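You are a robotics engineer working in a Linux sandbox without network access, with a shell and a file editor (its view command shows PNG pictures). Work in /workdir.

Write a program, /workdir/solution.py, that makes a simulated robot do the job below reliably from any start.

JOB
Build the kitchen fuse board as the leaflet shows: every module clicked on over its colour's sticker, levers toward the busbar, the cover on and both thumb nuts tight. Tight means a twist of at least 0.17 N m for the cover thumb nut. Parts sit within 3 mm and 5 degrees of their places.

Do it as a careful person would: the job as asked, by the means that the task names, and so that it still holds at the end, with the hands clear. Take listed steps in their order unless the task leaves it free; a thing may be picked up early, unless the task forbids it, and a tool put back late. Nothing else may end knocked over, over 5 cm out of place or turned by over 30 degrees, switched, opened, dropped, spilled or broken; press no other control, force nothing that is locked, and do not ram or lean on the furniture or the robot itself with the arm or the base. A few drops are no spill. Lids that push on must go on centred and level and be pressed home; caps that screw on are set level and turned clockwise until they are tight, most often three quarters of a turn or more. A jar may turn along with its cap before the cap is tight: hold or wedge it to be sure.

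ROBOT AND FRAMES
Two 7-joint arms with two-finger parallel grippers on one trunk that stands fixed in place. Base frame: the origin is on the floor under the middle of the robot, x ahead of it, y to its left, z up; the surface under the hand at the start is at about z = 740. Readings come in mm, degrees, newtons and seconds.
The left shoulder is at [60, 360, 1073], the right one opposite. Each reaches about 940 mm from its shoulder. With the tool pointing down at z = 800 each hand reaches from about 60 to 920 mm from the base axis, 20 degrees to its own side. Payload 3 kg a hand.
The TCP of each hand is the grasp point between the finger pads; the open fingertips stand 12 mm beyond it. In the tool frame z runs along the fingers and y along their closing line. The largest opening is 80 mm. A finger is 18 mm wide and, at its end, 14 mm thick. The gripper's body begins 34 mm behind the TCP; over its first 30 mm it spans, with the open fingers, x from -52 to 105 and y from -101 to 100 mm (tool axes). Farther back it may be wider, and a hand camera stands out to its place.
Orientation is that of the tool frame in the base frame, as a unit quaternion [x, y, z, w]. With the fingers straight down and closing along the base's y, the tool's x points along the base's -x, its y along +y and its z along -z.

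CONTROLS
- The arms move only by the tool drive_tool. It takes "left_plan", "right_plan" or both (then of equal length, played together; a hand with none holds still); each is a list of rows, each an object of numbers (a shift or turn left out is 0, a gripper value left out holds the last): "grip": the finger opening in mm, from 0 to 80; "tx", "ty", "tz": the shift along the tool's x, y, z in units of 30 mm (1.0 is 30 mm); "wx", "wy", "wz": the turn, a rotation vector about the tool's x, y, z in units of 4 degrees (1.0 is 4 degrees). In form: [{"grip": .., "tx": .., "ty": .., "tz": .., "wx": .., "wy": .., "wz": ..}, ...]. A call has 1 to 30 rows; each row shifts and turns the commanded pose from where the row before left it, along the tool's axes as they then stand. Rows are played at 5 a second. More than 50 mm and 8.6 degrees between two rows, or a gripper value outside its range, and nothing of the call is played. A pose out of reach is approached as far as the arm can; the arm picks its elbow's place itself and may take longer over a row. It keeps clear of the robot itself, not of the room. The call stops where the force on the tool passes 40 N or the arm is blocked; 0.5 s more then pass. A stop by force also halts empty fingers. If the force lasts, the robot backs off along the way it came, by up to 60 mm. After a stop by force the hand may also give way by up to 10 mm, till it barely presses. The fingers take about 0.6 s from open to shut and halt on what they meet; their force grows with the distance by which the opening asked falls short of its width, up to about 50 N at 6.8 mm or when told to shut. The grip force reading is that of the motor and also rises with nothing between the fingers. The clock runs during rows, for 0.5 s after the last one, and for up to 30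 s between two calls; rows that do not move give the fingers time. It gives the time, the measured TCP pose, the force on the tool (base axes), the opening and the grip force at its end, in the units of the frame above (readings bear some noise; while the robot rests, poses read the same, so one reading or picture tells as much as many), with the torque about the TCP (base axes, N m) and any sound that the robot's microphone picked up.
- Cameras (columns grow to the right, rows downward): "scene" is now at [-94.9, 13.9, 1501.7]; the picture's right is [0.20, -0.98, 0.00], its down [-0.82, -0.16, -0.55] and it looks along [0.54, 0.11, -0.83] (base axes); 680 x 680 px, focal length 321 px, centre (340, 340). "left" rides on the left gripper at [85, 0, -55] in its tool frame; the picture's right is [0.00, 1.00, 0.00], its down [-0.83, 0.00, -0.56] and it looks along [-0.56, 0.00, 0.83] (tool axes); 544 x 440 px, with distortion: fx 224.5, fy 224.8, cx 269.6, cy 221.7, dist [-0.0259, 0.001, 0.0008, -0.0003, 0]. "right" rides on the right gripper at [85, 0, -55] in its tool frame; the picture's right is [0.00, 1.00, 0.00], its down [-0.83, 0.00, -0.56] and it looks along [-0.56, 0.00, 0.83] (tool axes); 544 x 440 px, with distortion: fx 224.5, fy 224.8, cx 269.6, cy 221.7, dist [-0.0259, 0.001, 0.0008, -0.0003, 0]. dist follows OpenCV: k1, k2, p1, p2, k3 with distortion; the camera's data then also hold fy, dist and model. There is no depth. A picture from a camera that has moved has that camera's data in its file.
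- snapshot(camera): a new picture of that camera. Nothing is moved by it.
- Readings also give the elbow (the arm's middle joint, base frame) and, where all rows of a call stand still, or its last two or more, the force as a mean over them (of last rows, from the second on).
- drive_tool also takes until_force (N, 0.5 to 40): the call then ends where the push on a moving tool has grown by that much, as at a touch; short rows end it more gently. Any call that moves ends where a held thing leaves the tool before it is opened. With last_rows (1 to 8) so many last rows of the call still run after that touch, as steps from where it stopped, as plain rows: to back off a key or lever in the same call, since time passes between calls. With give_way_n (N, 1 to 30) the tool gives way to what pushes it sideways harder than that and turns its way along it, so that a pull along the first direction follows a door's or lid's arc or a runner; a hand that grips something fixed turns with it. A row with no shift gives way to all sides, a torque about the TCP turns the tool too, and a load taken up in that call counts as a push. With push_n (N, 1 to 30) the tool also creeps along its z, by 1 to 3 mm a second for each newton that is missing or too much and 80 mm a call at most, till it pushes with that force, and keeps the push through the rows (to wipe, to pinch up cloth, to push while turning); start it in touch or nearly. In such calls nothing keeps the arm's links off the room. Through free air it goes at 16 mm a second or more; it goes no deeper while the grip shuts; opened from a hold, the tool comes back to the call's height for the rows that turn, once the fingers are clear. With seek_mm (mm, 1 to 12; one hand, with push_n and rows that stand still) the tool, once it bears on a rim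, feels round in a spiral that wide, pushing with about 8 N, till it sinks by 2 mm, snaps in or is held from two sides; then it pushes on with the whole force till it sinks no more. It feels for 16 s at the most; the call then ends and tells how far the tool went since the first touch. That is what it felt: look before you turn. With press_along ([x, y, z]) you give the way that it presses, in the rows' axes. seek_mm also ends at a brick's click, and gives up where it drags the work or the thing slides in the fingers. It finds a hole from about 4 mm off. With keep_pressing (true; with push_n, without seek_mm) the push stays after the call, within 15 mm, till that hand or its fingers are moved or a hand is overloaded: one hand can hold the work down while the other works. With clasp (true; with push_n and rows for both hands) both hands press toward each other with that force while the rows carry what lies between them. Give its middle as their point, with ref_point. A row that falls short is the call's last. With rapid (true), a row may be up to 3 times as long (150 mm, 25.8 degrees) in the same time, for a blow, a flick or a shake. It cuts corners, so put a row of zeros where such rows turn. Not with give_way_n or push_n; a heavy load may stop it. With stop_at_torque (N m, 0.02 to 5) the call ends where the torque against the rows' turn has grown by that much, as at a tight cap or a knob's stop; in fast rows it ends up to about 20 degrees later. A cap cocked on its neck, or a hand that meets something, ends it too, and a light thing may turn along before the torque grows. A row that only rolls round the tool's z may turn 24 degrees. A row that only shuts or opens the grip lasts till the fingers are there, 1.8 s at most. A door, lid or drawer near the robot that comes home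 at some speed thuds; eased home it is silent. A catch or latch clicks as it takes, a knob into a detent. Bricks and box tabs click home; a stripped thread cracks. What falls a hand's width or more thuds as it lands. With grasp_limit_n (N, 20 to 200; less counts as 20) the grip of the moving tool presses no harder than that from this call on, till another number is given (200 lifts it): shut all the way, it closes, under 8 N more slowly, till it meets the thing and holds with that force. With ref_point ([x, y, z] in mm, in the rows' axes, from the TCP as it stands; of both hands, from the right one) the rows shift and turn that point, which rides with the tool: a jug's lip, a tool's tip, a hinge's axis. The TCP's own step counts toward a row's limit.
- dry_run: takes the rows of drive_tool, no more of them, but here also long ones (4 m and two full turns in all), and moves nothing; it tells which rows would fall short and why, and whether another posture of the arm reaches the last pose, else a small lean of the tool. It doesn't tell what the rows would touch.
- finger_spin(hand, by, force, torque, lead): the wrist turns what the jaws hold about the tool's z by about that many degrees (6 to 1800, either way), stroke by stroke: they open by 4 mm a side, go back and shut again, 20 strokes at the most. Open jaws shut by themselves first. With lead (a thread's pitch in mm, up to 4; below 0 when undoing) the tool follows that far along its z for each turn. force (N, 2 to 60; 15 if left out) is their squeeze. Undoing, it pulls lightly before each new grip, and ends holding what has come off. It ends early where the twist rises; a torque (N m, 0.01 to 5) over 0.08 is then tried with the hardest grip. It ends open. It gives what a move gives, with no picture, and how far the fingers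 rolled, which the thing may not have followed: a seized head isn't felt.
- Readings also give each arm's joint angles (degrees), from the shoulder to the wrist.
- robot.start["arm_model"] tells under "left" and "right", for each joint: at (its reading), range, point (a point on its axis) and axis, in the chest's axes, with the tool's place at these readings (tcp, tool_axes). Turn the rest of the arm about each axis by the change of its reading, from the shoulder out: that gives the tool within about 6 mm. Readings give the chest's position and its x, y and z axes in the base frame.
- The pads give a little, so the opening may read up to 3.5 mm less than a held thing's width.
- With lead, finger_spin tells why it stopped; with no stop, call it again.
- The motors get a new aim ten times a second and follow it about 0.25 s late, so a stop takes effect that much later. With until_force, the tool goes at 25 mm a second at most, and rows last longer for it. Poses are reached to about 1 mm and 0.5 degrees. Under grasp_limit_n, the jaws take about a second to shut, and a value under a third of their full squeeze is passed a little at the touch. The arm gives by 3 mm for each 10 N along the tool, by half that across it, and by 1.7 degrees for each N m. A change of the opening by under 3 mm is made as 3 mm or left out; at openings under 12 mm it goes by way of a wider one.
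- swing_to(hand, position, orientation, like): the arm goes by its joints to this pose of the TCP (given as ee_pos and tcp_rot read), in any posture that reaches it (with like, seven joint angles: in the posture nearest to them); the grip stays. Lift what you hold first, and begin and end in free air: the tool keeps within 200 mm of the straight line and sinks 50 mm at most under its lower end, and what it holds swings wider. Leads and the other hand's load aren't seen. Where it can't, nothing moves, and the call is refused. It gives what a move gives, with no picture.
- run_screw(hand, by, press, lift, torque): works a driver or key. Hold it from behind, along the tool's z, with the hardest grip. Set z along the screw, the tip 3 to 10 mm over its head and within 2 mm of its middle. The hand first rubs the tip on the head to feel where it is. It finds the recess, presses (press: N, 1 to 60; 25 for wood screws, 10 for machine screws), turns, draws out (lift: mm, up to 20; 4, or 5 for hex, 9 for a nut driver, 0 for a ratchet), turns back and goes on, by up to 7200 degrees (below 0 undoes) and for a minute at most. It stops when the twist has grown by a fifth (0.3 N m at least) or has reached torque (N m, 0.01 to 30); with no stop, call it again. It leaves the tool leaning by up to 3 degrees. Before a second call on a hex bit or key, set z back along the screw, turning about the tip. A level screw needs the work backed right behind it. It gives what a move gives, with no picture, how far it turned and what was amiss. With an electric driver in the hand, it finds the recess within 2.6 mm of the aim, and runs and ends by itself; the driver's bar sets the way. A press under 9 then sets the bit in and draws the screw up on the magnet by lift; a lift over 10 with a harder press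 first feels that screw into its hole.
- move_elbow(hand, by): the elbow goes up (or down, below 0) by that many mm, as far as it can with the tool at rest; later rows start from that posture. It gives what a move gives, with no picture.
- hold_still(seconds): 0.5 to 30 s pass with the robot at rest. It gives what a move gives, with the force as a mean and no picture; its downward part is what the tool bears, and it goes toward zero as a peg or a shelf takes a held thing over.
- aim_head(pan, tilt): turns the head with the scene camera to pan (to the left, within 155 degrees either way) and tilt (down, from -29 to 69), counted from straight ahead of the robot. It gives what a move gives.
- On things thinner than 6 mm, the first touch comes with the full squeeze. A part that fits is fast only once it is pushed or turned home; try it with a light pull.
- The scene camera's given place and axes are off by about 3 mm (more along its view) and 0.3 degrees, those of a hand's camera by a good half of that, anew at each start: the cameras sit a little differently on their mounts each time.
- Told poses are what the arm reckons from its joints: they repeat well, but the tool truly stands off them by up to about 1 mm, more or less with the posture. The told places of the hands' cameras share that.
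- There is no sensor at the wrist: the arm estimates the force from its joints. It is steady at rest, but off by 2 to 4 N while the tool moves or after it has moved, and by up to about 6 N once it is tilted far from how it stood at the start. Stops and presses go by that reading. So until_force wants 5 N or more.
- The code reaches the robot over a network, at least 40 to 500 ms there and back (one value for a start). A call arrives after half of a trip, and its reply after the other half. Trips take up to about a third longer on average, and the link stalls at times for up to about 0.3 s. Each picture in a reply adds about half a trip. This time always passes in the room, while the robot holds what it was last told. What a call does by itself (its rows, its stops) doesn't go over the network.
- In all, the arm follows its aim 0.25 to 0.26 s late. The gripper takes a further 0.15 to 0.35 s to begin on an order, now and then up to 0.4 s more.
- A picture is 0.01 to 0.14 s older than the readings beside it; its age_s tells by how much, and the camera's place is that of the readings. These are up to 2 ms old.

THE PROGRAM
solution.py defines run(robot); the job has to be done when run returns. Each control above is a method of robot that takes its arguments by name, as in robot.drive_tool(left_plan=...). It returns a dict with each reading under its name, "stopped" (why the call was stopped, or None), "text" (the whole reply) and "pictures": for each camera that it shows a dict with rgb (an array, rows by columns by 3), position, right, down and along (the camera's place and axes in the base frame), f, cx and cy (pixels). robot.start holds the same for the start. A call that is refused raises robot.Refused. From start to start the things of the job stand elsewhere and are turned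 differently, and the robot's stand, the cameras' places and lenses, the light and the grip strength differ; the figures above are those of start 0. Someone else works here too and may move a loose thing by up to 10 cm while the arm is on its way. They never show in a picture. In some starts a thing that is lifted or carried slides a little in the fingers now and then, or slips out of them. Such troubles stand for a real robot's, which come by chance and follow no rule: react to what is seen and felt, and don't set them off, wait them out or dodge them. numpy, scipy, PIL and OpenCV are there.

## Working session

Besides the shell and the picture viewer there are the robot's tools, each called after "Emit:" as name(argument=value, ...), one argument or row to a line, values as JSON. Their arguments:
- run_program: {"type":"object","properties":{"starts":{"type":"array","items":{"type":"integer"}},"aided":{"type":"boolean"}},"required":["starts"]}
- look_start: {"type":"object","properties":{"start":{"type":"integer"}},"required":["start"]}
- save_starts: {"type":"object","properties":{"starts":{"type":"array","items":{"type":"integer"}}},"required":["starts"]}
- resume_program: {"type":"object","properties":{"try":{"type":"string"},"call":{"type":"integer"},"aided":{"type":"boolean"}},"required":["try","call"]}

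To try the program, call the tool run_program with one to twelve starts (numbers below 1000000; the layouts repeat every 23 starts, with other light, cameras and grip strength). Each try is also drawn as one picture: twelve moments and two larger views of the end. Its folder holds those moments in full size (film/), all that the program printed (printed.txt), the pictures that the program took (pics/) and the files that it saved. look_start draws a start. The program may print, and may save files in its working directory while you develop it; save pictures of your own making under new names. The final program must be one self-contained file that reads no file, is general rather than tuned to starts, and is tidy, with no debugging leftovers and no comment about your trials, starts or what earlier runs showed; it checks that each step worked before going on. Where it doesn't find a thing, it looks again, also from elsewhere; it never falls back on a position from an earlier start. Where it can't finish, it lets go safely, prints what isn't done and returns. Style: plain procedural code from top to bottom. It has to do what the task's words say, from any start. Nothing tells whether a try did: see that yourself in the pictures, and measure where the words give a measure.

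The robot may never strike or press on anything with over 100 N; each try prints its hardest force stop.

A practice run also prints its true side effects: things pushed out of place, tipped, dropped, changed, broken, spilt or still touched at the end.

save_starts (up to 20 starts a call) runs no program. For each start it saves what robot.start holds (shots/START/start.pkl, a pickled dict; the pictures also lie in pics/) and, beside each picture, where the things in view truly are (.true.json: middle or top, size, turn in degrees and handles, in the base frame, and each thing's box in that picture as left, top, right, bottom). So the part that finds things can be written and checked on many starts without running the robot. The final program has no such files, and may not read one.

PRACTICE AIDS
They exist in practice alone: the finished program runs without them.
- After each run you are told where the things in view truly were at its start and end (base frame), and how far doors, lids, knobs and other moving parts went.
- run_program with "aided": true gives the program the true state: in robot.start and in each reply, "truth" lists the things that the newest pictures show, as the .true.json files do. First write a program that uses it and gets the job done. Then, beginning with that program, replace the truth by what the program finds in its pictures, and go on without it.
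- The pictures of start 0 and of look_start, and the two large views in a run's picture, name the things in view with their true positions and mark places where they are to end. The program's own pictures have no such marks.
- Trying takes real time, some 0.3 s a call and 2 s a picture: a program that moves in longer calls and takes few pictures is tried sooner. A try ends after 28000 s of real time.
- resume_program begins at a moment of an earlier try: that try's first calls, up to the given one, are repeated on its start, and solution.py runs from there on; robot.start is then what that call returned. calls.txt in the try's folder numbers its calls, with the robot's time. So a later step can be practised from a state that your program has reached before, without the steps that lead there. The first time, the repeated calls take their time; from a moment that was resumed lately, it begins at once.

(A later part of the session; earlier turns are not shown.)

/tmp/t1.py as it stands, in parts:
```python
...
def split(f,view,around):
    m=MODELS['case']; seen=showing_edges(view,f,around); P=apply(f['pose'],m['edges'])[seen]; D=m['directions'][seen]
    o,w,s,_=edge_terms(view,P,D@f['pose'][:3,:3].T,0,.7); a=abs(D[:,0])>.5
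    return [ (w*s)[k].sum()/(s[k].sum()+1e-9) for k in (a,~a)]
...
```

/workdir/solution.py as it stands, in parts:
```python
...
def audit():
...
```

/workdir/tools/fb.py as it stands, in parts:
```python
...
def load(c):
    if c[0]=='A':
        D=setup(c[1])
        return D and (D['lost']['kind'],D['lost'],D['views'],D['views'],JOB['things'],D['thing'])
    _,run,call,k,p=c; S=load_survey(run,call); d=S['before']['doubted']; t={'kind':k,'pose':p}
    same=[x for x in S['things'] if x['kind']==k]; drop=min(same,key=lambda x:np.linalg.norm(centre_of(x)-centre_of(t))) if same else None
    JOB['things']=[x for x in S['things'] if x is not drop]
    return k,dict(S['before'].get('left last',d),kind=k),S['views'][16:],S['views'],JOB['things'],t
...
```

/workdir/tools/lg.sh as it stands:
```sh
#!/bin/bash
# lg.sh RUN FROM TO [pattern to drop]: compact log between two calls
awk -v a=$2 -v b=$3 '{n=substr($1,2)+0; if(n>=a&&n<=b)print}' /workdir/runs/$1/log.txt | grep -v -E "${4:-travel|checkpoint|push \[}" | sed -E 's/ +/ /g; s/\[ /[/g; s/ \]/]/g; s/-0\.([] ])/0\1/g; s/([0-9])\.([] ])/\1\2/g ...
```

Emit:
run_program(
  starts=[96,97,98,99,100,101,102,103,104,105,106,107],
  aided=true,
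)

```text
start 96: the program ran to its end; ended at 1740 s after 1185 calls; force stops 0; side effects: none; picture: runs/043_start96/film.png
truly, at the start (base frame, mm): fuse board case middle [565.0, 21.0, 776.0], turned -179.0 degrees; cable entry grommet middle [361.0, 225.0, 751.0], turned -156.0 degrees; cable entry grommet middle [429.0, 263.0, 751.0], turned -38.0 degrees; cable entry grommet middle [294.0, -188.0, 751.0], turned 114.0 degrees; yellow busbar middle [234.0, 45.0, 753.0], turned 97.0 degrees; fuse board cover middle [570.0, -157.0, 754.0], turned 180.0 degrees; red isolator middle [303.0, -99.0, 777.0], turned 163.0 degrees; yellow safety trip middle [308.0, 64.0, 758.0], turned 178.0 degrees; black hob breaker middle [791.0, -5.0, 777.0], turned 170.0 degrees; purple oven breaker middle [899.0, -117.0, 777.0], turned 168.0 degrees; blue worktop breaker middle [399.0, -168.0, 777.0], turned 175.0 degrees; orange washer breaker middle [674.0, 182.0, 777.0], turned 160.0 degrees; pink fridge breaker middle [742.0, -141.0, 777.0], turned -162.0 degrees; green lighting breaker middle [745.0, 12.0, 777.0], turned 180.0 degrees; blanking module middle [563.0, 242.0, 749.0], turned 169.0 degrees; rail end stop middle [838.0, -56.0, 759.0], turned -161.0 degrees
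truly, at the end (base frame, mm): fuse board case middle [564.0, 21.0, 776.0], turned -179.0 degrees; cable entry grommet middle [617.0, -57.0, 758.0], turned 1.0 degrees; cable entry grommet middle [565.0, -57.0, 758.0], turned -179.0 degrees; cable entry grommet middle [513.0, -58.0, 758.0], turned 1.0 degrees; fuse board cover middle [563.0, 22.0, 784.0], turned -179.0 degrees; red isolator middle [645.0, 23.0, 783.0], turned -179.0 degrees; yellow safety trip middle [609.0, 22.0, 783.0], turned -179.0 degrees; black hob breaker middle [582.0, 22.0, 783.0], turned -179.0 degrees; purple oven breaker middle [564.0, 21.0, 783.0], turned -179.0 degrees; blue worktop breaker middle [546.0, 21.0, 783.0], turned -179.0 degrees; orange washer breaker middle [528.0, 21.0, 783.0], turned -179.0 degrees; pink fridge breaker middle [510.0, 21.0, 783.0], turned -179.0 degrees; green lighting breaker middle [492.0, 20.0, 783.0], turned -179.0 degrees; blanking module middle [473.0, 20.0, 779.0], turned 1.0 degrees; cover thumb nut middle [459.0, 76.0, 806.0], turned -128.0 degrees; cover thumb nut middle [669.0, -33.0, 806.0], turned 85.0 degrees
The fuse board is built and both nuts are tight.

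start 97: the program ran to its end; ended at 2301 s after 1455 calls; force stops 0; side effects: none; picture: runs/043_start97/film.png
truly, at the start (base frame, mm): fuse board case middle [524.0, 126.0, 776.0], turned 178.0 degrees; cable entry grommet middle [258.0, -16.0, 751.0], turned 63.0 degrees; cable entry grommet middle [537.0, 288.0, 751.0], turned -159.0 degrees; cable entry grommet middle [251.0, 46.0, 751.0], turned -132.0 degrees; yellow busbar middle [360.0, 125.0, 753.0], turned 80.0 degrees; fuse board cover middle [555.0, -67.0, 754.0], turned -178.0 degrees; red isolator middle [306.0, -103.0, 758.0], turned -11.0 degrees; yellow safety trip middle [317.0, 308.0, 758.0], turned -125.0 degrees; black hob breaker middle [747.0, -59.0, 777.0], turned -145.0 degrees; purple oven breaker middle [875.0, -17.0, 777.0], turned 174.0 degrees; blue worktop breaker middle [394.0, -39.0, 777.0], turned 177.0 degrees; orange washer breaker middle [774.0, 156.0, 777.0], turned -166.0 degrees; pink fridge breaker middle [799.0, 43.0, 777.0], turned -144.0 degrees; green lighting breaker middle [716.0, 93.0, 777.0], turned -159.0 degrees; blanking module middle [690.0, 310.0, 749.0], turned 151.0 degrees; rail end stop middle [796.0, 291.0, 759.0], turned -166.0 degrees
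truly, at the end (base frame, mm): fuse board case middle [523.0, 126.0, 776.0], turned 178.0 degrees; cable entry grommet middle [520.0, 47.0, 758.0], turned 178.0 degrees; cable entry grommet middle [572.0, 45.0, 758.0], turned -2.0 degrees; cable entry grommet middle [469.0, 49.0, 758.0], turned -2.0 degrees; fuse board cover middle [522.0, 126.0, 784.0], turned 178.0 degrees; red isolator middle [604.0, 123.0, 783.0], turned 178.0 degrees; yellow safety trip middle [568.0, 124.0, 783.0], turned 178.0 degrees; black hob breaker middle [541.0, 125.0, 782.0], turned 178.0 degrees; purple oven breaker middle [523.0, 126.0, 783.0], turned 177.0 degrees; blue worktop breaker middle [505.0, 126.0, 783.0], turned 178.0 degrees; orange washer breaker middle [487.0, 127.0, 783.0], turned 178.0 degrees; pink fridge breaker middle [469.0, 128.0, 783.0], turned 178.0 degrees; green lighting breaker middle [451.0, 128.0, 783.0], turned 178.0 degrees; blanking module middle [433.0, 129.0, 779.0], turned 178.0 degrees; cover thumb nut middle [421.0, 185.0, 806.0], turned 93.0 degrees; cover thumb nut middle [625.0, 66.0, 806.0], turned -92.0 degrees
403 red mod fail; 838 white m fail; 1126 nut fail; 1199 nut fail; The fuse board is built and both nuts are tight.

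start 98: the program ran to its end; ended at 1680 s after 1246 calls; force stops 0; side effects: none; picture: runs/043_start98/film.png
truly, at the start (base frame, mm): fuse board case middle [575.0, 23.0, 776.0], turned -178.0 degrees; cable entry grommet middle [354.0, 196.0, 751.0], turned -97.0 degrees; cable entry grommet middle [495.0, 156.0, 751.0], turned -156.0 degrees; cable entry grommet middle [409.0, 3.0, 751.0], turned 8.0 degrees; yellow busbar middle [224.0, -5.0, 753.0], turned -90.0 degrees; fuse board cover middle [563.0, -166.0, 754.0], turned 179.0 degrees; red isolator middle [339.0, -216.0, 758.0], turned 79.0 degrees; yellow safety trip middle [384.0, 114.0, 758.0], turned 102.0 degrees; black hob breaker middle [796.0, -41.0, 777.0], turned 177.0 degrees; purple oven breaker middle [890.0, -15.0, 777.0], turned 179.0 degrees; blue worktop breaker middle [403.0, -120.0, 777.0], turned 180.0 degrees; orange washer breaker middle [743.0, 57.0, 777.0], turned 163.0 degrees; pink fridge breaker middle [774.0, -165.0, 777.0], turned -150.0 degrees; green lighting breaker middle [759.0, -54.0, 777.0], turned 179.0 degrees; blanking module middle [614.0, 255.0, 749.0], turned -170.0 degrees; rail end stop middle [826.0, 190.0, 759.0], turned -147.0 degrees
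truly, at the end (base frame, mm): fuse board case middle [575.0, 24.0, 776.0], turned -179.0 degrees; cable entry grommet middle [576.0, -55.0, 758.0], turned 1.0 degrees; cable entry grommet middle [629.0, -54.0, 758.0], turned 2.0 degrees; cable entry grommet middle [525.0, -56.0, 758.0], turned 1.0 degrees; fuse board cover middle [575.0, 23.0, 784.0], turned -179.0 degrees; red isolator middle [656.0, 25.0, 783.0], turned -179.0 degrees; yellow safety trip middle [620.0, 25.0, 783.0], turned -179.0 degrees; black hob breaker middle [593.0, 24.0, 783.0], turned -179.0 degrees; purple oven breaker middle [575.0, 24.0, 783.0], turned -179.0 degrees; blue worktop breaker middle [557.0, 23.0, 783.0], turned -179.0 degrees; orange washer breaker middle [539.0, 23.0, 783.0], turned -179.0 degrees; pink fridge breaker middle [521.0, 23.0, 783.0], turned -179.0 degrees; green lighting breaker middle [503.0, 22.0, 783.0], turned -179.0 degrees; blanking module middle [485.0, 22.0, 779.0], turned 1.0 degrees; cover thumb nut middle [680.0, -30.0, 806.0], turned -125.0 degrees; cover thumb nut middle [470.0, 78.0, 806.0], turned -174.0 degrees
The fuse board is built and both nuts are tight.

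start 99: the program ran to its end; ended at 2666 s after 1757 calls; force stops 0; side effects: none; picture: runs/043_start99/film.png
truly, at the start (base frame, mm): fuse board case middle [578.0, 76.0, 776.0], turned -111.0 degrees; cable entry grommet middle [557.0, -116.0, 751.0], turned -46.0 degrees; cable entry grommet middle [353.0, -326.0, 751.0], turned 155.0 degrees; cable entry grommet middle [420.0, 117.0, 751.0], turned -5.0 degrees; yellow busbar middle [313.0, 105.0, 753.0], turned -125.0 degrees; fuse board cover middle [567.0, -262.0, 754.0], turned 176.0 degrees; red isolator middle [351.0, -223.0, 777.0], turned 180.0 degrees; yellow safety trip middle [250.0, -156.0, 758.0], turned -94.0 degrees; black hob breaker middle [785.0, -195.0, 777.0], turned -162.0 degrees; purple oven breaker middle [895.0, -189.0, 777.0], turned 178.0 degrees; blue worktop breaker middle [404.0, -248.0, 777.0], turned 175.0 degrees; orange washer breaker middle [732.0, -16.0, 777.0], turned -171.0 degrees; pink fridge breaker middle [786.0, -78.0, 777.0], turned 165.0 degrees; green lighting breaker middle [729.0, -194.0, 777.0], turned 172.0 degrees; blanking module middle [837.0, 69.0, 749.0], turned 103.0 degrees; rail end stop middle [728.0, -98.0, 759.0], turned -179.0 degrees
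truly, at the end (base frame, mm): fuse board case middle [576.0, 76.0, 776.0], turned -111.0 degrees; fuse board cover middle [577.0, 77.0, 784.0], turned -112.0 degrees; red isolator middle [606.0, 151.0, 782.0], turned -111.0 degrees; yellow safety trip middle [593.0, 118.0, 783.0], turned -111.0 degrees; black hob breaker middle [583.0, 93.0, 783.0], turned -111.0 degrees; purple oven breaker middle [576.0, 76.0, 783.0], turned -111.0 degrees; blue worktop breaker middle [570.0, 60.0, 783.0], turned -111.0 degrees; orange washer breaker middle [563.0, 43.0, 783.0], turned -112.0 degrees; pink fridge breaker middle [557.0, 26.0, 783.0], turned -111.0 degrees; green lighting breaker middle [550.0, 9.0, 783.0], turned -111.0 degrees; blanking module middle [543.0, -7.0, 779.0], turned -111.0 degrees; cover thumb nut middle [486.0, 0.0, 806.0], turned 123.0 degrees; cover thumb nut middle [666.0, 153.0, 806.0], turned -145.0 degrees
274 neutral fail; 546 red mod fail; 623 red mod fail; 764 yellow  fail; 1158 white m fail; 1450 cover fail; The fuse board is built and both nuts are tight.

start 100: the program ran to its end; ended at 1973 s after 1268 calls; force stops 0; side effects: none; picture: runs/043_start100/film.png
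truly, at the start (base frame, mm): fuse board case middle [576.0, 35.0, 776.0], turned -177.0 degrees; cable entry grommet middle [391.0, 51.0, 751.0], turned 168.0 degrees; cable entry grommet middle [522.0, 260.0, 751.0], turned 35.0 degrees; cable entry grommet middle [270.0, 23.0, 751.0], turned -19.0 degrees; yellow busbar middle [304.0, 157.0, 753.0], turned 79.0 degrees; fuse board cover middle [574.0, -166.0, 754.0], turned 177.0 degrees; red isolator middle [340.0, -216.0, 758.0], turned 18.0 degrees; yellow safety trip middle [251.0, -159.0, 758.0], turned 9.0 degrees; black hob breaker middle [785.0, -54.0, 777.0], turned 174.0 degrees; purple oven breaker middle [879.0, -84.0, 777.0], turned -179.0 degrees; blue worktop breaker middle [389.0, -17.0, 777.0], turned 149.0 degrees; orange washer breaker middle [767.0, 118.0, 777.0], turned -171.0 degrees; pink fridge breaker middle [827.0, -83.0, 777.0], turned 174.0 degrees; green lighting breaker middle [739.0, -37.0, 777.0], turned 170.0 degrees; blanking module middle [841.0, 162.0, 749.0], turned -2.0 degrees; rail end stop middle [832.0, 55.0, 759.0], turned -165.0 degrees
truly, at the end (base frame, mm): fuse board case middle [574.0, 36.0, 776.0], turned -177.0 degrees; cable entry grommet middle [526.0, -45.0, 758.0], turned 3.0 degrees; cable entry grommet middle [630.0, -39.0, 758.0], turned -177.0 degrees; cable entry grommet middle [578.0, -41.0, 758.0], turned -177.0 degrees; fuse board cover middle [573.0, 36.0, 784.0], turned -177.0 degrees; red isolator middle [655.0, 40.0, 783.0], turned -177.0 degrees; yellow safety trip middle [619.0, 39.0, 783.0], turned -177.0 degrees; black hob breaker middle [592.0, 37.0, 783.0], turned -177.0 degrees; purple oven breaker middle [574.0, 36.0, 783.0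], turned -177.0 degrees; blue worktop breaker middle [556.0, 36.0, 783.0], turned -177.0 degrees; orange washer breaker middle [538.0, 35.0, 783.0], turned -177.0 degrees; pink fridge breaker middle [520.0, 34.0, 783.0], turned -177.0 degrees; green lighting breaker middle [502.0, 33.0, 783.0], turned -177.0 degrees; blanking module middle [484.0, 32.0, 779.0], turned 3.0 degrees; cover thumb nut middle [468.0, 87.0, 806.0], turned 114.0 degrees; cover thumb nut middle [681.0, -14.0, 806.0], turned 128.0 degrees
The fuse board is built and both nuts are tight.

start 101: the program ran to its end; ended at 2152 s after 1248 calls; force stops 0; side effects: none; picture: runs/043_start101/film.png
truly, at the start (base frame, mm): fuse board case middle [584.0, 33.0, 776.0], turned 178.0 degrees; cable entry grommet middle [357.0, -46.0, 751.0], turned 166.0 degrees; cable entry grommet middle [340.0, -231.0, 751.0], turned -54.0 degrees; cable entry grommet middle [470.0, 177.0, 751.0], turned 140.0 degrees; yellow busbar middle [401.0, 220.0, 753.0], turned 85.0 degrees; fuse board cover middle [582.0, -176.0, 754.0], turned 179.0 degrees; red isolator middle [336.0, -124.0, 777.0], turned 173.0 degrees; yellow safety trip middle [239.0, -146.0, 777.0], turned 180.0 degrees; black hob breaker middle [791.0, 72.0, 777.0], turned -171.0 degrees; purple oven breaker middle [901.0, -47.0, 777.0], turned -179.0 degrees; blue worktop breaker middle [398.0, -134.0, 777.0], turned -178.0 degrees; orange washer breaker middle [659.0, 198.0, 777.0], turned 148.0 degrees; pink fridge breaker middle [815.0, -161.0, 777.0], turned 161.0 degrees; green lighting breaker middle [746.0, -111.0, 777.0], turned 165.0 degrees; blanking module middle [551.0, 224.0, 749.0], turned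 -65.0 degrees; rail end stop middle [757.0, 154.0, 759.0], turned -163.0 degrees
truly, at the end (base frame, mm): fuse board case middle [582.0, 30.0, 776.0], turned 177.0 degrees; cable entry grommet middle [526.0, -45.0, 758.0], turned -3.0 degrees; cable entry grommet middle [578.0, -48.0, 758.0], turned 177.0 degrees; cable entry grommet middle [630.0, -50.0, 758.0], turned -3.0 degrees; fuse board cover middle [581.0, 30.0, 784.0], turned 177.0 degrees; red isolator middle [663.0, 26.0, 783.0], turned 177.0 degrees; yellow safety trip middle [627.0, 28.0, 783.0], turned 177.0 degrees; black hob breaker middle [600.0, 29.0, 783.0], turned 177.0 degrees; purple oven breaker middle [582.0, 30.0, 783.0], turned 177.0 degrees; blue worktop breaker middle [564.0, 31.0, 783.0], turned 177.0 degrees; orange washer breaker middle [546.0, 32.0, 783.0], turned 177.0 degrees; pink fridge breaker middle [528.0, 33.0, 783.0], turned 177.0 degrees; green lighting breaker middle [510.0, 34.0, 783.0], turned 177.0 degrees; blanking module middle [491.0, 34.0, 779.0], turned -3.0 degrees; cover thumb nut middle [683.0, -31.0, 806.0], turned -132.0 degrees; cover thumb nut middle [481.0, 91.0, 806.0], turned -137.0 degrees
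The fuse board is built and both nuts are tight.

start 102: the program ran to its end; ended at 817 s after 464 calls; force stops 0; side effects: board grommet1 on the floor; picture: runs/043_start102/film.png
truly, at the start (base frame, mm): fuse board case middle [579.0, -48.0, 776.0], turned 179.0 degrees; cable entry grommet middle [599.0, 135.0, 751.0], turned -20.0 degrees; cable entry grommet middle [240.0, -284.0, 751.0], turned 147.0 degrees; cable entry grommet middle [487.0, 214.0, 751.0], turned -88.0 degrees; yellow busbar middle [292.0, 167.0, 753.0], turned 109.0 degrees; fuse board cover middle [575.0, -243.0, 754.0], turned 178.0 degrees; red isolator middle [323.0, -98.0, 758.0], turned -44.0 degrees; yellow safety trip middle [357.0, -356.0, 758.0], turned -104.0 degrees; black hob breaker middle [784.0, -133.0, 777.0], turned -168.0 degrees; purple oven breaker middle [882.0, -258.0, 777.0], turned -164.0 degrees; blue worktop breaker middle [386.0, -249.0, 777.0], turned 159.0 degrees; orange washer breaker middle [753.0, -28.0, 777.0], turned -166.0 degrees; pink fridge breaker middle [858.0, -154.0, 777.0], turned -168.0 degrees; green lighting breaker middle [735.0, -142.0, 777.0], turned 177.0 degrees; blanking module middle [800.0, -259.0, 749.0], turned 5.0 degrees; rail end stop middle [834.0, -20.0, 759.0], turned -164.0 degrees
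truly, at the end (base frame, mm): fuse board case middle [579.0, -48.0, 776.0], turned 179.0 degrees; cable entry grommet middle [529.0, 815.0, 6.0], turned -45.0 degrees; cable entry grommet middle [577.0, -126.0, 758.0], turned -1.0 degrees; cable entry grommet middle [630.0, -128.0, 758.0], turned -1.0 degrees; yellow busbar middle [292.0, 167.0, 753.0], turned 109.0 degrees; fuse board cover middle [575.0, -243.0, 754.0], turned 178.0 degrees; red isolator middle [323.0, -98.0, 758.0], turned -44.0 degrees; yellow safety trip middle [357.0, -356.0, 758.0], turned -104.0 degrees; black hob breaker middle [784.0, -133.0, 777.0], turned -168.0 degrees; purple oven breaker middle [882.0, -258.0, 777.0], turned -164.0 degrees; blue worktop breaker middle [386.0, -249.0, 777.0], turned 159.0 degrees; orange washer breaker middle [753.0, -28.0, 777.0], turned -166.0 degrees; pink fridge breaker middle [858.0, -154.0, 777.0], turned -168.0 degrees; green lighting breaker middle [735.0, -142.0, 777.0], turned 177.0 degrees; blanking module middle [800.0, -259.0, 749.0], turned 5.0 degrees; rail end stop middle [834.0, -20.0, 759.0], turned -164.0 degrees
35 grommet fail; 242 grommet fail; grommet NO PLAN
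296 grommet fail; grommet NO PLAN
334 grommet fail; grommet NO PLAN
378 grommet fail; grommet NO PLAN
413 grommet fail; grommet NO PLAN
460 grommet fail; Not done: grommet, busbar, neutral bar, earth bar, red module, yellow module, dark module, purple module, blue module, orange module, pink module, green module, white module, end stop, end stop, cover, nut, nut

start 103: the program ran to its end; ended at 2089 s after 1295 calls; force stops 1, the hardest at 45 N; side effects: none; picture: runs/043_start103/film.png
truly, at the start (base frame, mm): fuse board case middle [591.0, 124.0, 776.0], turned 98.0 degrees; cable entry grommet middle [258.0, -182.0, 751.0], turned -4.0 degrees; cable entry grommet middle [241.0, 80.0, 751.0], turned 86.0 degrees; cable entry grommet middle [296.0, 199.0, 751.0], turned 67.0 degrees; yellow busbar middle [388.0, 46.0, 753.0], turned 78.0 degrees; fuse board cover middle [572.0, -143.0, 754.0], turned -173.0 degrees; red isolator middle [354.0, -123.0, 777.0], turned 176.0 degrees; yellow safety trip middle [271.0, -100.0, 758.0], turned 96.0 degrees; black hob breaker middle [775.0, -152.0, 777.0], turned -148.0 degrees; purple oven breaker middle [911.0, -66.0, 777.0], turned -174.0 degrees; blue worktop breaker middle [403.0, -163.0, 777.0], turned -176.0 degrees; orange washer breaker middle [733.0, 138.0, 777.0], turned -159.0 degrees; pink fridge breaker middle [801.0, -27.0, 777.0], turned -176.0 degrees; green lighting breaker middle [733.0, 8.0, 777.0], turned -179.0 degrees; blanking module middle [787.0, 96.0, 773.0], turned -175.0 degrees; rail end stop middle [858.0, -16.0, 759.0], turned 157.0 degrees
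truly, at the end (base frame, mm): fuse board case middle [590.0, 124.0, 776.0], turned 98.0 degrees; cable entry grommet middle [505.0, 165.0, 758.0], turned -82.0 degrees; cable entry grommet middle [513.0, 113.0, 758.0], turned 98.0 degrees; cable entry grommet middle [520.0, 61.0, 758.0], turned 98.0 degrees; fuse board cover middle [590.0, 125.0, 784.0], turned 99.0 degrees; red isolator middle [602.0, 44.0, 783.0], turned 98.0 degrees; yellow safety trip middle [597.0, 80.0, 783.0], turned 98.0 degrees; black hob breaker middle [593.0, 107.0, 783.0], turned 98.0 degrees; purple oven breaker middle [590.0, 124.0, 783.0], turned 98.0 degrees; blue worktop breaker middle [588.0, 142.0, 782.0], turned 98.0 degrees; orange washer breaker middle [585.0, 160.0, 783.0], turned 98.0 degrees; pink fridge breaker middle [583.0, 177.0, 783.0], turned 98.0 degrees; green lighting breaker middle [580.0, 195.0, 783.0], turned 98.0 degrees; blanking module middle [578.0, 213.0, 779.0], turned -82.0 degrees; cover thumb nut middle [550.0, 13.0, 806.0], turned 6.0 degrees; cover thumb nut middle [631.0, 235.0, 806.0], turned -161.0 degrees
87 grommet fail; The fuse board is built and both nuts are tight.

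start 104: the program ran to its end; ended at 1684 s after 1240 calls; force stops 0; side effects: none; picture: runs/043_start104/film.png
truly, at the start (base frame, mm): fuse board case middle [570.0, 35.0, 776.0], turned 180.0 degrees; cable entry grommet middle [405.0, 2.0, 751.0], turned -95.0 degrees; cable entry grommet middle [488.0, 179.0, 751.0], turned 77.0 degrees; cable entry grommet middle [324.0, 5.0, 751.0], turned -149.0 degrees; yellow busbar middle [422.0, 205.0, 753.0], turned -94.0 degrees; fuse board cover middle [569.0, -151.0, 754.0], turned 180.0 degrees; red isolator middle [345.0, -88.0, 777.0], turned 179.0 degrees; yellow safety trip middle [263.0, -80.0, 777.0], turned -165.0 degrees; black hob breaker middle [787.0, 4.0, 777.0], turned -159.0 degrees; purple oven breaker middle [900.0, -90.0, 777.0], turned -158.0 degrees; blue worktop breaker middle [391.0, -176.0, 777.0], turned -177.0 degrees; orange washer breaker middle [692.0, 194.0, 777.0], turned -162.0 degrees; pink fridge breaker middle [811.0, -109.0, 777.0], turned -175.0 degrees; green lighting breaker middle [729.0, -61.0, 777.0], turned -172.0 degrees; blanking module middle [747.0, -174.0, 749.0], turned -175.0 degrees; rail end stop middle [856.0, 130.0, 759.0], turned 168.0 degrees
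truly, at the end (base frame, mm): fuse board case middle [568.0, 36.0, 776.0], turned 179.0 degrees; cable entry grommet middle [567.0, -42.0, 758.0], turned -1.0 degrees; cable entry grommet middle [619.0, -42.0, 758.0], turned 179.0 degrees; cable entry grommet middle [515.0, -42.0, 758.0], turned -1.0 degrees; fuse board cover middle [568.0, 36.0, 784.0], turned 179.0 degrees; red isolator middle [649.0, 35.0, 783.0], turned 179.0 degrees; yellow safety trip middle [613.0, 36.0, 783.0], turned 179.0 degrees; black hob breaker middle [586.0, 36.0, 783.0], turned 180.0 degrees; purple oven breaker middle [568.0, 36.0, 783.0], turned 179.0 degrees; blue worktop breaker middle [550.0, 37.0, 783.0], turned 179.0 degrees; orange washer breaker middle [532.0, 37.0, 783.0], turned 179.0 degrees; pink fridge breaker middle [514.0, 37.0, 783.0], turned 179.0 degrees; green lighting breaker middle [496.0, 37.0, 783.0], turned 179.0 degrees; blanking module middle [478.0, 38.0, 779.0], turned -1.0 degrees; cover thumb nut middle [465.0, 94.0, 806.0], turned -176.0 degrees; cover thumb nut middle [671.0, -21.0, 806.0], turned -54.0 degrees
317 earth b fail; The fuse board is built and both nuts are tight.

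start 105: the program ran to its end; ended at 1883 s after 1261 calls; force stops 1, the hardest at 40 N; side effects: none; picture: runs/043_start105/film.png
truly, at the start (base frame, mm): fuse board case middle [570.0, 85.0, 776.0], turned 180.0 degrees; cable entry grommet middle [361.0, -4.0, 751.0], turned -73.0 degrees; cable entry grommet middle [682.0, 224.0, 751.0], turned -16.0 degrees; cable entry grommet middle [387.0, -134.0, 751.0], turned -9.0 degrees; yellow busbar middle [250.0, 254.0, 753.0], turned 62.0 degrees; fuse board cover middle [579.0, -103.0, 754.0], turned 175.0 degrees; red isolator middle [418.0, 272.0, 758.0], turned 88.0 degrees; yellow safety trip middle [244.0, 7.0, 758.0], turned 155.0 degrees; black hob breaker middle [788.0, 106.0, 777.0], turned -164.0 degrees; purple oven breaker middle [905.0, -35.0, 777.0], turned 165.0 degrees; blue worktop breaker middle [414.0, -48.0, 777.0], turned -172.0 degrees; orange washer breaker middle [740.0, 190.0, 777.0], turned 177.0 degrees; pink fridge breaker middle [850.0, 8.0, 777.0], turned 178.0 degrees; green lighting breaker middle [749.0, 9.0, 777.0], turned -178.0 degrees; blanking module middle [781.0, -119.0, 749.0], turned 142.0 degrees; rail end stop middle [825.0, 203.0, 759.0], turned -172.0 degrees
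truly, at the end (base frame, mm): fuse board case middle [569.0, 84.0, 776.0], turned 180.0 degrees; cable entry grommet middle [569.0, 5.0, 758.0], turned 180.0 degrees; cable entry grommet middle [622.0, 5.0, 758.0], turned 180.0 degrees; cable entry grommet middle [517.0, 5.0, 758.0], turned 180.0 degrees; fuse board cover middle [568.0, 83.0, 784.0], turned 180.0 degrees; red isolator middle [650.0, 83.0, 783.0], turned 180.0 degrees; yellow safety trip middle [614.0, 84.0, 783.0], turned 180.0 degrees; black hob breaker middle [587.0, 84.0, 783.0], turned 180.0 degrees; purple oven breaker middle [569.0, 84.0, 783.0], turned 179.0 degrees; blue worktop breaker middle [551.0, 84.0, 783.0], turned 180.0 degrees; orange washer breaker middle [533.0, 84.0, 783.0], turned 180.0 degrees; pink fridge breaker middle [515.0, 84.0, 783.0], turned 180.0 degrees; green lighting breaker middle [497.0, 84.0, 783.0], turned 180.0 degrees; blanking module middle [479.0, 84.0, 779.0], turned 0.0 degrees; cover thumb nut middle [673.0, 27.0, 806.0], turned -64.0 degrees; cover thumb nut middle [466.0, 140.0, 806.0], turned -76.0 degrees
The fuse board is built and both nuts are tight.

start 106: the program ran to its end; ended at 2015 s after 1365 calls; force stops 2, the hardest at 40 N; side effects: none; picture: runs/043_start106/film.png
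truly, at the start (base frame, mm): fuse board case middle [517.0, 160.0, 776.0], turned 95.0 degrees; cable entry grommet middle [309.0, 21.0, 751.0], turned -160.0 degrees; cable entry grommet middle [361.0, 8.0, 751.0], turned -39.0 degrees; cable entry grommet middle [342.0, -160.0, 751.0], turned 45.0 degrees; yellow busbar middle [329.0, 177.0, 753.0], turned 85.0 degrees; fuse board cover middle [576.0, -73.0, 754.0], turned 177.0 degrees; red isolator middle [355.0, -89.0, 777.0], turned -179.0 degrees; yellow safety trip middle [250.0, -109.0, 758.0], turned -25.0 degrees; black hob breaker middle [778.0, -97.0, 777.0], turned -150.0 degrees; purple oven breaker middle [902.0, -82.0, 777.0], turned 141.0 degrees; blue worktop breaker middle [414.0, -114.0, 777.0], turned -171.0 degrees; orange washer breaker middle [713.0, 117.0, 777.0], turned -146.0 degrees; pink fridge breaker middle [842.0, 22.0, 777.0], turned -148.0 degrees; green lighting breaker middle [649.0, 78.0, 777.0], turned -169.0 degrees; blanking module middle [701.0, 260.0, 749.0], turned 103.0 degrees; rail end stop middle [838.0, 111.0, 759.0], turned -172.0 degrees
truly, at the end (base frame, mm): fuse board case middle [518.0, 160.0, 776.0], turned 95.0 degrees; cable entry grommet middle [439.0, 152.0, 758.0], turned 95.0 degrees; cable entry grommet middle [444.0, 101.0, 758.0], turned -86.0 degrees; cable entry grommet middle [435.0, 205.0, 758.0], turned -85.0 degrees; fuse board cover middle [518.0, 160.0, 784.0], turned 95.0 degrees; red isolator middle [525.0, 79.0, 783.0], turned 95.0 degrees; yellow safety trip middle [522.0, 115.0, 783.0], turned 95.0 degrees; black hob breaker middle [519.0, 142.0, 783.0], turned 95.0 degrees; purple oven breaker middle [518.0, 160.0, 783.0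], turned 95.0 degrees; blue worktop breaker middle [516.0, 178.0, 783.0], turned 95.0 degrees; orange washer breaker middle [515.0, 196.0, 783.0], turned 95.0 degrees; pink fridge breaker middle [513.0, 214.0, 783.0], turned 95.0 degrees; green lighting breaker middle [511.0, 231.0, 783.0], turned 95.0 degrees; blanking module middle [510.0, 250.0, 779.0], turned -85.0 degrees; cover thumb nut middle [471.0, 51.0, 806.0], turned 121.0 degrees; cover thumb nut middle [564.0, 268.0, 806.0], turned -174.0 degrees
35 grommet fail; 244 grommet fail; The fuse board is built and both nuts are tight.

start 107: the program ran to its end; ended at 1664 s after 1223 calls; force stops 1, the hardest at 40 N; side effects: none; picture: runs/043_start107/film.png
truly, at the start (base frame, mm): fuse board case middle [536.0, 102.0, 776.0], turned 85.0 degrees; cable entry grommet middle [291.0, -87.0, 751.0], turned 176.0 degrees; cable entry grommet middle [311.0, 36.0, 751.0], turned 55.0 degrees; cable entry grommet middle [284.0, 137.0, 751.0], turned -117.0 degrees; yellow busbar middle [328.0, 87.0, 753.0], turned 6.0 degrees; fuse board cover middle [567.0, -150.0, 754.0], turned -178.0 degrees; red isolator middle [348.0, -126.0, 777.0], turned -176.0 degrees; yellow safety trip middle [255.0, -165.0, 758.0], turned 34.0 degrees; black hob breaker middle [784.0, -15.0, 777.0], turned 174.0 degrees; purple oven breaker middle [885.0, -122.0, 777.0], turned 165.0 degrees; blue worktop breaker middle [403.0, -128.0, 777.0], turned 178.0 degrees; orange washer breaker middle [699.0, 88.0, 777.0], turned 172.0 degrees; pink fridge breaker middle [832.0, -36.0, 777.0], turned 177.0 degrees; green lighting breaker middle [725.0, -28.0, 777.0], turned 180.0 degrees; blanking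 module middle [751.0, -153.0, 749.0], turned 91.0 degrees; rail end stop middle [764.0, 93.0, 759.0], turned -150.0 degrees
truly, at the end (base frame, mm): fuse board case middle [535.0, 103.0, 776.0], turned 85.0 degrees; cable entry grommet middle [460.0, 161.0, 758.0], turned -95.0 degrees; cable entry grommet middle [457.0, 109.0, 758.0], turned 85.0 degrees; cable entry grommet middle [452.0, 58.0, 758.0], turned -95.0 degrees; fuse board cover middle [535.0, 102.0, 784.0], turned 85.0 degrees; red isolator middle [528.0, 22.0, 783.0], turned 85.0 degrees; yellow safety trip middle [531.0, 58.0, 783.0], turned 85.0 degrees; black hob breaker middle [533.0, 85.0, 783.0], turned 85.0 degrees; purple oven breaker middle [535.0, 103.0, 783.0], turned 85.0 degrees; blue worktop breaker middle [536.0, 121.0, 783.0], turned 85.0 degrees; orange washer breaker middle [538.0, 139.0, 783.0], turned 85.0 degrees; pink fridge breaker middle [539.0, 157.0, 783.0], turned 85.0 degrees; green lighting breaker middle [541.0, 175.0, 783.0], turned 85.0 degrees; blanking module middle [542.0, 193.0, 779.0], turned -95.0 degrees; cover thumb nut middle [599.0, 202.0, 806.0], turned -71.0 degrees; cover thumb nut middle [470.0, 4.0, 806.0], turned -66.0 degrees
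The fuse board is built and both nuts are tight.
```

```bash
cd /workdir; cp final_042.py solution.py; python - <<'E'
import pickle,glob,numpy as np
S={'busbar':[(10,-53)],'neutral':[(45,57.8)],'earth':[(-45,57.8)],'end stop':[(-104,0),(104,0)]}
for f in sorted(glob.glob('runs/043_start*/audit.pkl'),key=lambda f:int(f.split('start')[1].split('/')[0])):
    case,seen=pickle.load(open(f,'rb')); T={}
    for x,t in seen.items():
        t=t['things'] if isinstance(t,dict) else t
        for th in t or []: T[(th['name'],tuple(np.round(np.array(th['centre'])/8)))]=th
    c=next(th for th in T.values() if 'case' in th['name']); a=np.radians(c['yaw']); R=np.array([[np.cos(a),np.sin(a)],[-np.sin(a),np.cos(a)]])
    if (R@case[:2,0])[0]<0: R=-R
    out=[]
    for th in sorted(T.values(),key=lambda t:t['name']):
        if any(k in th['name'] for k in S):
            p=R@(np.array(th['centre'][:2])-c['centre'][:2]); out.append('%s %.0f,%.0f,%.0f y%d t%d'%(th['name'].replace('rail end ','').replace('yellow ','')[:9],*p,th['centre'][2],(th['yaw']-c['yaw']+90)%180-90,th['tilt']))
    print(f.split('start')[1][:3],' | '.join(out))
E
W=190 tools/lg.sh 043_start102 0 60 2>/dev/null | head -40 || true
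```

```text
96/ stop 104,-1,765 y0 t0 | busbar 10,-49,757 y0 t0
97/ stop -104,0,765 y0 t0 | busbar 10,-49,757 y0 t0
98/ stop -104,1,765 y0 t0 | busbar 9,-49,757 y-1 t0
99/ stop -104,1,765 y0 t0 | busbar 10,-49,757 y0 t0
100 stop -104,0,765 y0 t0 | busbar 9,-50,757 y0 t0
101 stop -103,-0,765 y0 t0 | busbar 10,-49,757 y0 t0
103 stop 104,-0,765 y0 t0 | busbar 10,-49,757 y0 t0
104 stop -104,-1,765 y0 t0 | busbar 9,-49,757 y0 t0
105 stop -104,-1,765 y0 t0 | busbar 10,-49,757 y0 t0
106 stop 103,1,765 y1 t0 | busbar 10,-48,757 y0 t0
107 stop -104,-0,765 y0 t0 | busbar 10,-49,757 y0 t0
[26] survey: cover [575 -242] up 0.43; case [579 -47] up 0.28; red module [323 -98] (0, -90, 0) 0.35; yellow module [357 -356] (0, -90, 0) 0.32; blue module [386 -249] up 0.30; pink module [
[26] === grommet [599.9 134.8 751] left site 0 [0 0 21.5] y-20 p0 > y179 p0 slack 14 worth 20 SEAT
[32] fit seen grommet shift [0.6 0.3 -0.3] turn [0 0 0.2] sharp 0.40 n 133 [0.36, 0.36, 0.35, 0.35]
[34] fit seen grommet shift [-2.1 -2.1 0] turn [0 0 -1.9] sharp 0.02 n 133 [0.01, 0.01, 0.01, 0.01]
```

```bash
cd /workdir; awk -F'[[ ]' '$2>=195 && $2<=300' runs/043_start102/log.txt | cut -c1-210 | head -40; awk '$1>=225 && $1<=243' runs/043_start102/trace.txt | cut -c1-150
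```

```text
[195 315s]      push [-1.1  3.2 31.2] z -0.3
[198 318s] ## poked to -0.0 off [1.8 0.1 0.3] turn [-0.3 -0.  -0.2] F [-1.3  0.4  3.7] op 0.0
[201 320s]   fit case case shift [-0.3 -0.1  0.5] turn [-0.  -0.2  0. ] sharp 0.50 n 1019 
[201 320s]   fit after grommet shift [-0.8  0.6 -0.7] turn [-2.8 -0.4 -0.1] sharp 0.41 n 133 
[201 320s]    seated [-0.  -0.8 -0.7] [ 0.4 -2.8 -0.1]
[201 320s] checkpoint grommet cpu 158
[201 320s] ===  grommet  [657.5  58.5 752.1] left site 0 [-0.  10.   1.5] y-22 p-35 > y-120 p55 slack 6 worth 21 to [504.3 205.1]
[202 327s] travel left [648.3  62.3 852. ] [-22. -35.] lifts 0 0 
[205 331s]   fit seen grommet shift [-0.5  0.6 -0.4] turn [-0.   0.  -0.6] sharp 0.24 n 104 [0.22, 0.19, 0.19, 0.18]
[207 333s]   fit seen grommet shift [ 2.4 -1.2 -0.1] turn [ 0.  -0.   0.2] sharp 0.38 n 88 [0.31, 0.36, 0.31, 0.36]
[213 341s] gripped 11.5 of 12.0 off [-0.  -0.1 -0.7]
[213 341s] travel left [504.7 205.9 795.1] [-120.   55.] lifts 150 30 
[214 342s] travel left [504.7 205.9 795.1] [-120.   55.] lifts 0 30 
[217 347s]   fit load grommet shift [-0.  -0.  -0.9] turn [0.1 0.  0. ] sharp 0.42 n 39 [0.42, 0.42, 0.37, 0.41]
[221 352s] set down at -1.9 over table 8.3 5.0
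[223 354s] ===  grommet  [510.1 214.7 754.7] left site 0 [-0.  13.5 21.5] y-120 p-35 > y90 p55 slack 14 worth 24 to [510. 215.]
[224 357s] travel left [515.1 223.5 858.2] [-120.  -35.] lifts 30 0 
[225 358s] travel left [515.1 223.5 858.2] [-120.  -35.] lifts 0 0 
[228 363s]   fit seen grommet shift [-0.1 -0.7 -0.4] turn [-0.  -0.  -0.4] sharp 0.54 n 133 [0.47, 0.46, 0.46, 0.47]
[230 364s]   fit seen grommet shift [-0.3 -0.9  0.3] turn [-0.  -0.   0.4] sharp 0.55 n 125 [0.48, 0.48, 0.5, 0.47]
[237 372s] gripped 11.2 of 12.0 off [ 0.7  0.1 -0.1]
[237 372s] travel left [510.  228.2 792.1] [90. 55.] lifts 30 90 
[238 374s] travel left [510.  228.2 792.1] [90. 55.] lifts 0 90 
[239 380s]    ! swing_to  ['heard: thud, thud', 'stopped (left hand): the held thing left the tool']
[240 381s] put back 0.0
[242 384s] checkpoint grommet cpu 167
[243 385s] travel left [510.2 215.1 935. ] [-0. -0.] lifts 0 0 
[246 389s] travel left [462.6 187.6 922.8] [ 30. -25.] lifts 0 0 
[249 393s] travel left [510.2 215.1 935. ] [90. -0.] lifts 0 0 
[252 396s] travel left [557.8 187.6 922.8] [150. -25.] lifts 0 0 
[255 405s] travel left [510.2 215.1 935. ] [180.  -0.] lifts 0 0 
[258 408s] travel left [557.8 242.6 922.8] [-150.  -25.] lifts 0 0 
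[261 411s] travel left [510.2 215.1 935. ] [-90.  -0.] lifts 0 0 
[264 415s] travel left [482.8 262.7 922.8] [-60. -25.] lifts 0 0 
[267 419s] travel left [ 311.7  255.2 1050. ] [-0. 20.] lifts 0 0 
[269 423s] travel right [ 311.7 -144.8 1050. ] [-0. 20.] lifts 0 0 
[296 451s] fallen grommet [] best -0.03
[296 451s] survey: cover [ 575 -242] up 0.48; case [580 -51] up 0.32; red module [322 -98] (0, -90, 0) 0.43; yellow module [ 357 -356] (0, -90, 0) 0.41; blue module [ 386 -249] up 0.33; pink module [ 857 -153] 
[296 451s] ===  grommet NO PLAN
[296 451s] checkpoint grommet cpu 249
225 drive l [  79.  -254.2   92.7] [-120.1   55.3] F [1.5 1.2 2. ] T [-0. 25.  7.] op 26.5  
226 swing l [  68.9 -271.3  118.3] [-119.7  -35. ] F [-0.   0.1  1.2] T [-8. 26. 15.] op 26.5  
227 drive l [  69.1 -271.1  118.2] [-120.3  -35.1] F [-0.1  0.8  0.6] T [-4. 21. 22.] op 26.5  
229 drive l [  68.9 -270.8   56.3] [-119.9  -35.2] F [-1.2  0.7  2. ] T [-38.  -2.  22.] op 26.5  
231 drive l [  69.8 -269.4   50.3] [-119.9  -34.6] F [-0.9  0.5  2.4] T [-30.  12.   8.] op 26.5  
232 drive l [  69.2 -269.6   37.1] [-120.   -35.1] F [-1.3 -0.2  3.6] T [-16.  19.  31.] op 26.5  
233 drive l [  69.4 -269.7   32.2] [-120.   -35.1] F [-0.7  0.8  2.6] T [-21.  17.  18.] op 26.5  
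234 drive l [  69.3 -269.8   28.8] [-120.   -35.1] F [-0.5  0.5  0.3] T [-18.  15.  15.] op 26.5  
235 drive l [  70.2 -269.    28.8] [-119.9  -34.6] F [-1.2 -0.1  1.1] T [-8.  6. 15.] op 26.5  
236 drive l [  69.1 -269.9   28.3] [-120.   -35.1] F [ 0.  -0.2  2. ] T [-9. 24. 18.] op 26.5  
237 drive l [  69.1 -270.1   28.2] [-120.   -35.1] F [ 0.1 -0.2  1.6] T [-7. 25. 18.] op 11.2  
238 drive l [  69.7 -270.1   57.6] [-120.   -35.1] F [-1.3 -0.5  1.1] T [-7. 10. 34.] op 11.2  
239 swing l [  74.1 -275.9  142.2] [89.9 55.1] F [-1.2  0.8  1. ] T [-22.  23. -13.] op 0.0 STOP ['heard: thud, thud']
240 drive l [  74.1 -275.9  142.1] [89.9 55.1] F [-1.3  0.8  1. ] T [-23.  24. -14.] op 0.0  
241 drive l [  74.1 -275.8  142.2] [89.9 55.1] F [-1.3  0.8  1. ] T [-21.  23. -13.] op 26.0  
242 drive l [  74.  -276.   182.1] [89.9 55. ] F [-2.2  2.   1.6] T [-12.  15.  -4.] op 26.0  
243 drive l [  74.1 -276.1  182.3] [89.9 55.1] F [-1.8  2.6  2.5] T [-16.  27.  -4.] op 80.0  
```

```bash
cd /workdir; awk -F'[[ ]' '$2>=35 && $2<=202' runs/043_start102/log.txt | grep "survey\|===\|fallen" | cut -c1-900 | sed 's/; [a-z]* module[^;]*//g'; ls runs/043_start102 | tr '\n' ' ' | cut -c1-900; python - <<'E'
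import cv2,numpy as np,glob
fs=[f for f in sorted(glob.glob('runs/043_start102/i0*.png')) if int(f[-8:-4]) in (32,34,205,207,217,228,230)]
ims=[(255*(cv2.imread(f)[:390]/255)**0.55).astype(np.uint8) for f in fs]
for f,im in zip(fs,ims): cv2.putText(im,f[-8:-4],(5,20),0,0.6,(0,255,255),2)
while len(ims)<9: ims.append(ims[0]*0)
cv2.imwrite('view/a.png',np.vstack([np.hstack(ims[r:r+3]) for r in (0,3,6)]))
E
```

```text
[89 138s] fallen grommet [(array([657.,  59., 752.]), 0.45), (array([657.,  58., 752.]), 0.44), (array([657.,  59., 752.]), 0.41), (array([657.,  58., 752.]), 0.42)] best 0.40
[89 138s] survey: cover [ 575 -242] up 0.43; case [581 -48] up 0.29; busbar [292 168] up 0.20; neutral bar [233  10] (0, 90, 0) 0.19; earth bar [384  25] (0, 90, 0) 0.18; end stop [909 -89] up 0.22; end stop [835 -20] up 0.19; grommet [ 241 -284] up 0.38; grommet [658  58] (0, 180, 0) 0.37; grommet [487 214] up 0.37; nut [ 288 -254] up 0.22; nut [299  -3] up 0.19
[89 138s] ===  grommet  [487.2 214.2 750.5] right site 0 [ 0.   0.  21.5] y92 p0 > y179 p0 slack 14 worth 20 SEAT
[142 234s] ===  grommet  [ 241.3 -283.8  751.1] left site 0 [ 0.   0.  21.5] y-33 p15 > y179 p15 slack 14 worth 19 SEAT
[201 320s] ===  grommet  [657.5  58.5 752.1] left site 0 [-0.  10.   1.5] y-22 p-35 > y-120 p55 slack 6 worth 21 to [504.3 205.1]
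calls.txt film film.png fits.pkl i0032.png i0034.png i0095.png i0097.png i0107.png i0113.png i0142.png i0152.png i0154.png i0167.png i0173.png i0201.png i0205.png i0207.png i0217.png i0228.png i0230.png log.txt pics printed.txt solution.py state0026.pkl state0035.pkl state0142.pkl state0201.pkl state0242.pkl state0296.pkl state0334.pkl state0378.pkl state0413.pkl survey.pkl survey0089.pkl survey0296.pkl survey0334.pkl survey0378.pkl survey0413.pkl survey0460.pkl trace.txt 
```

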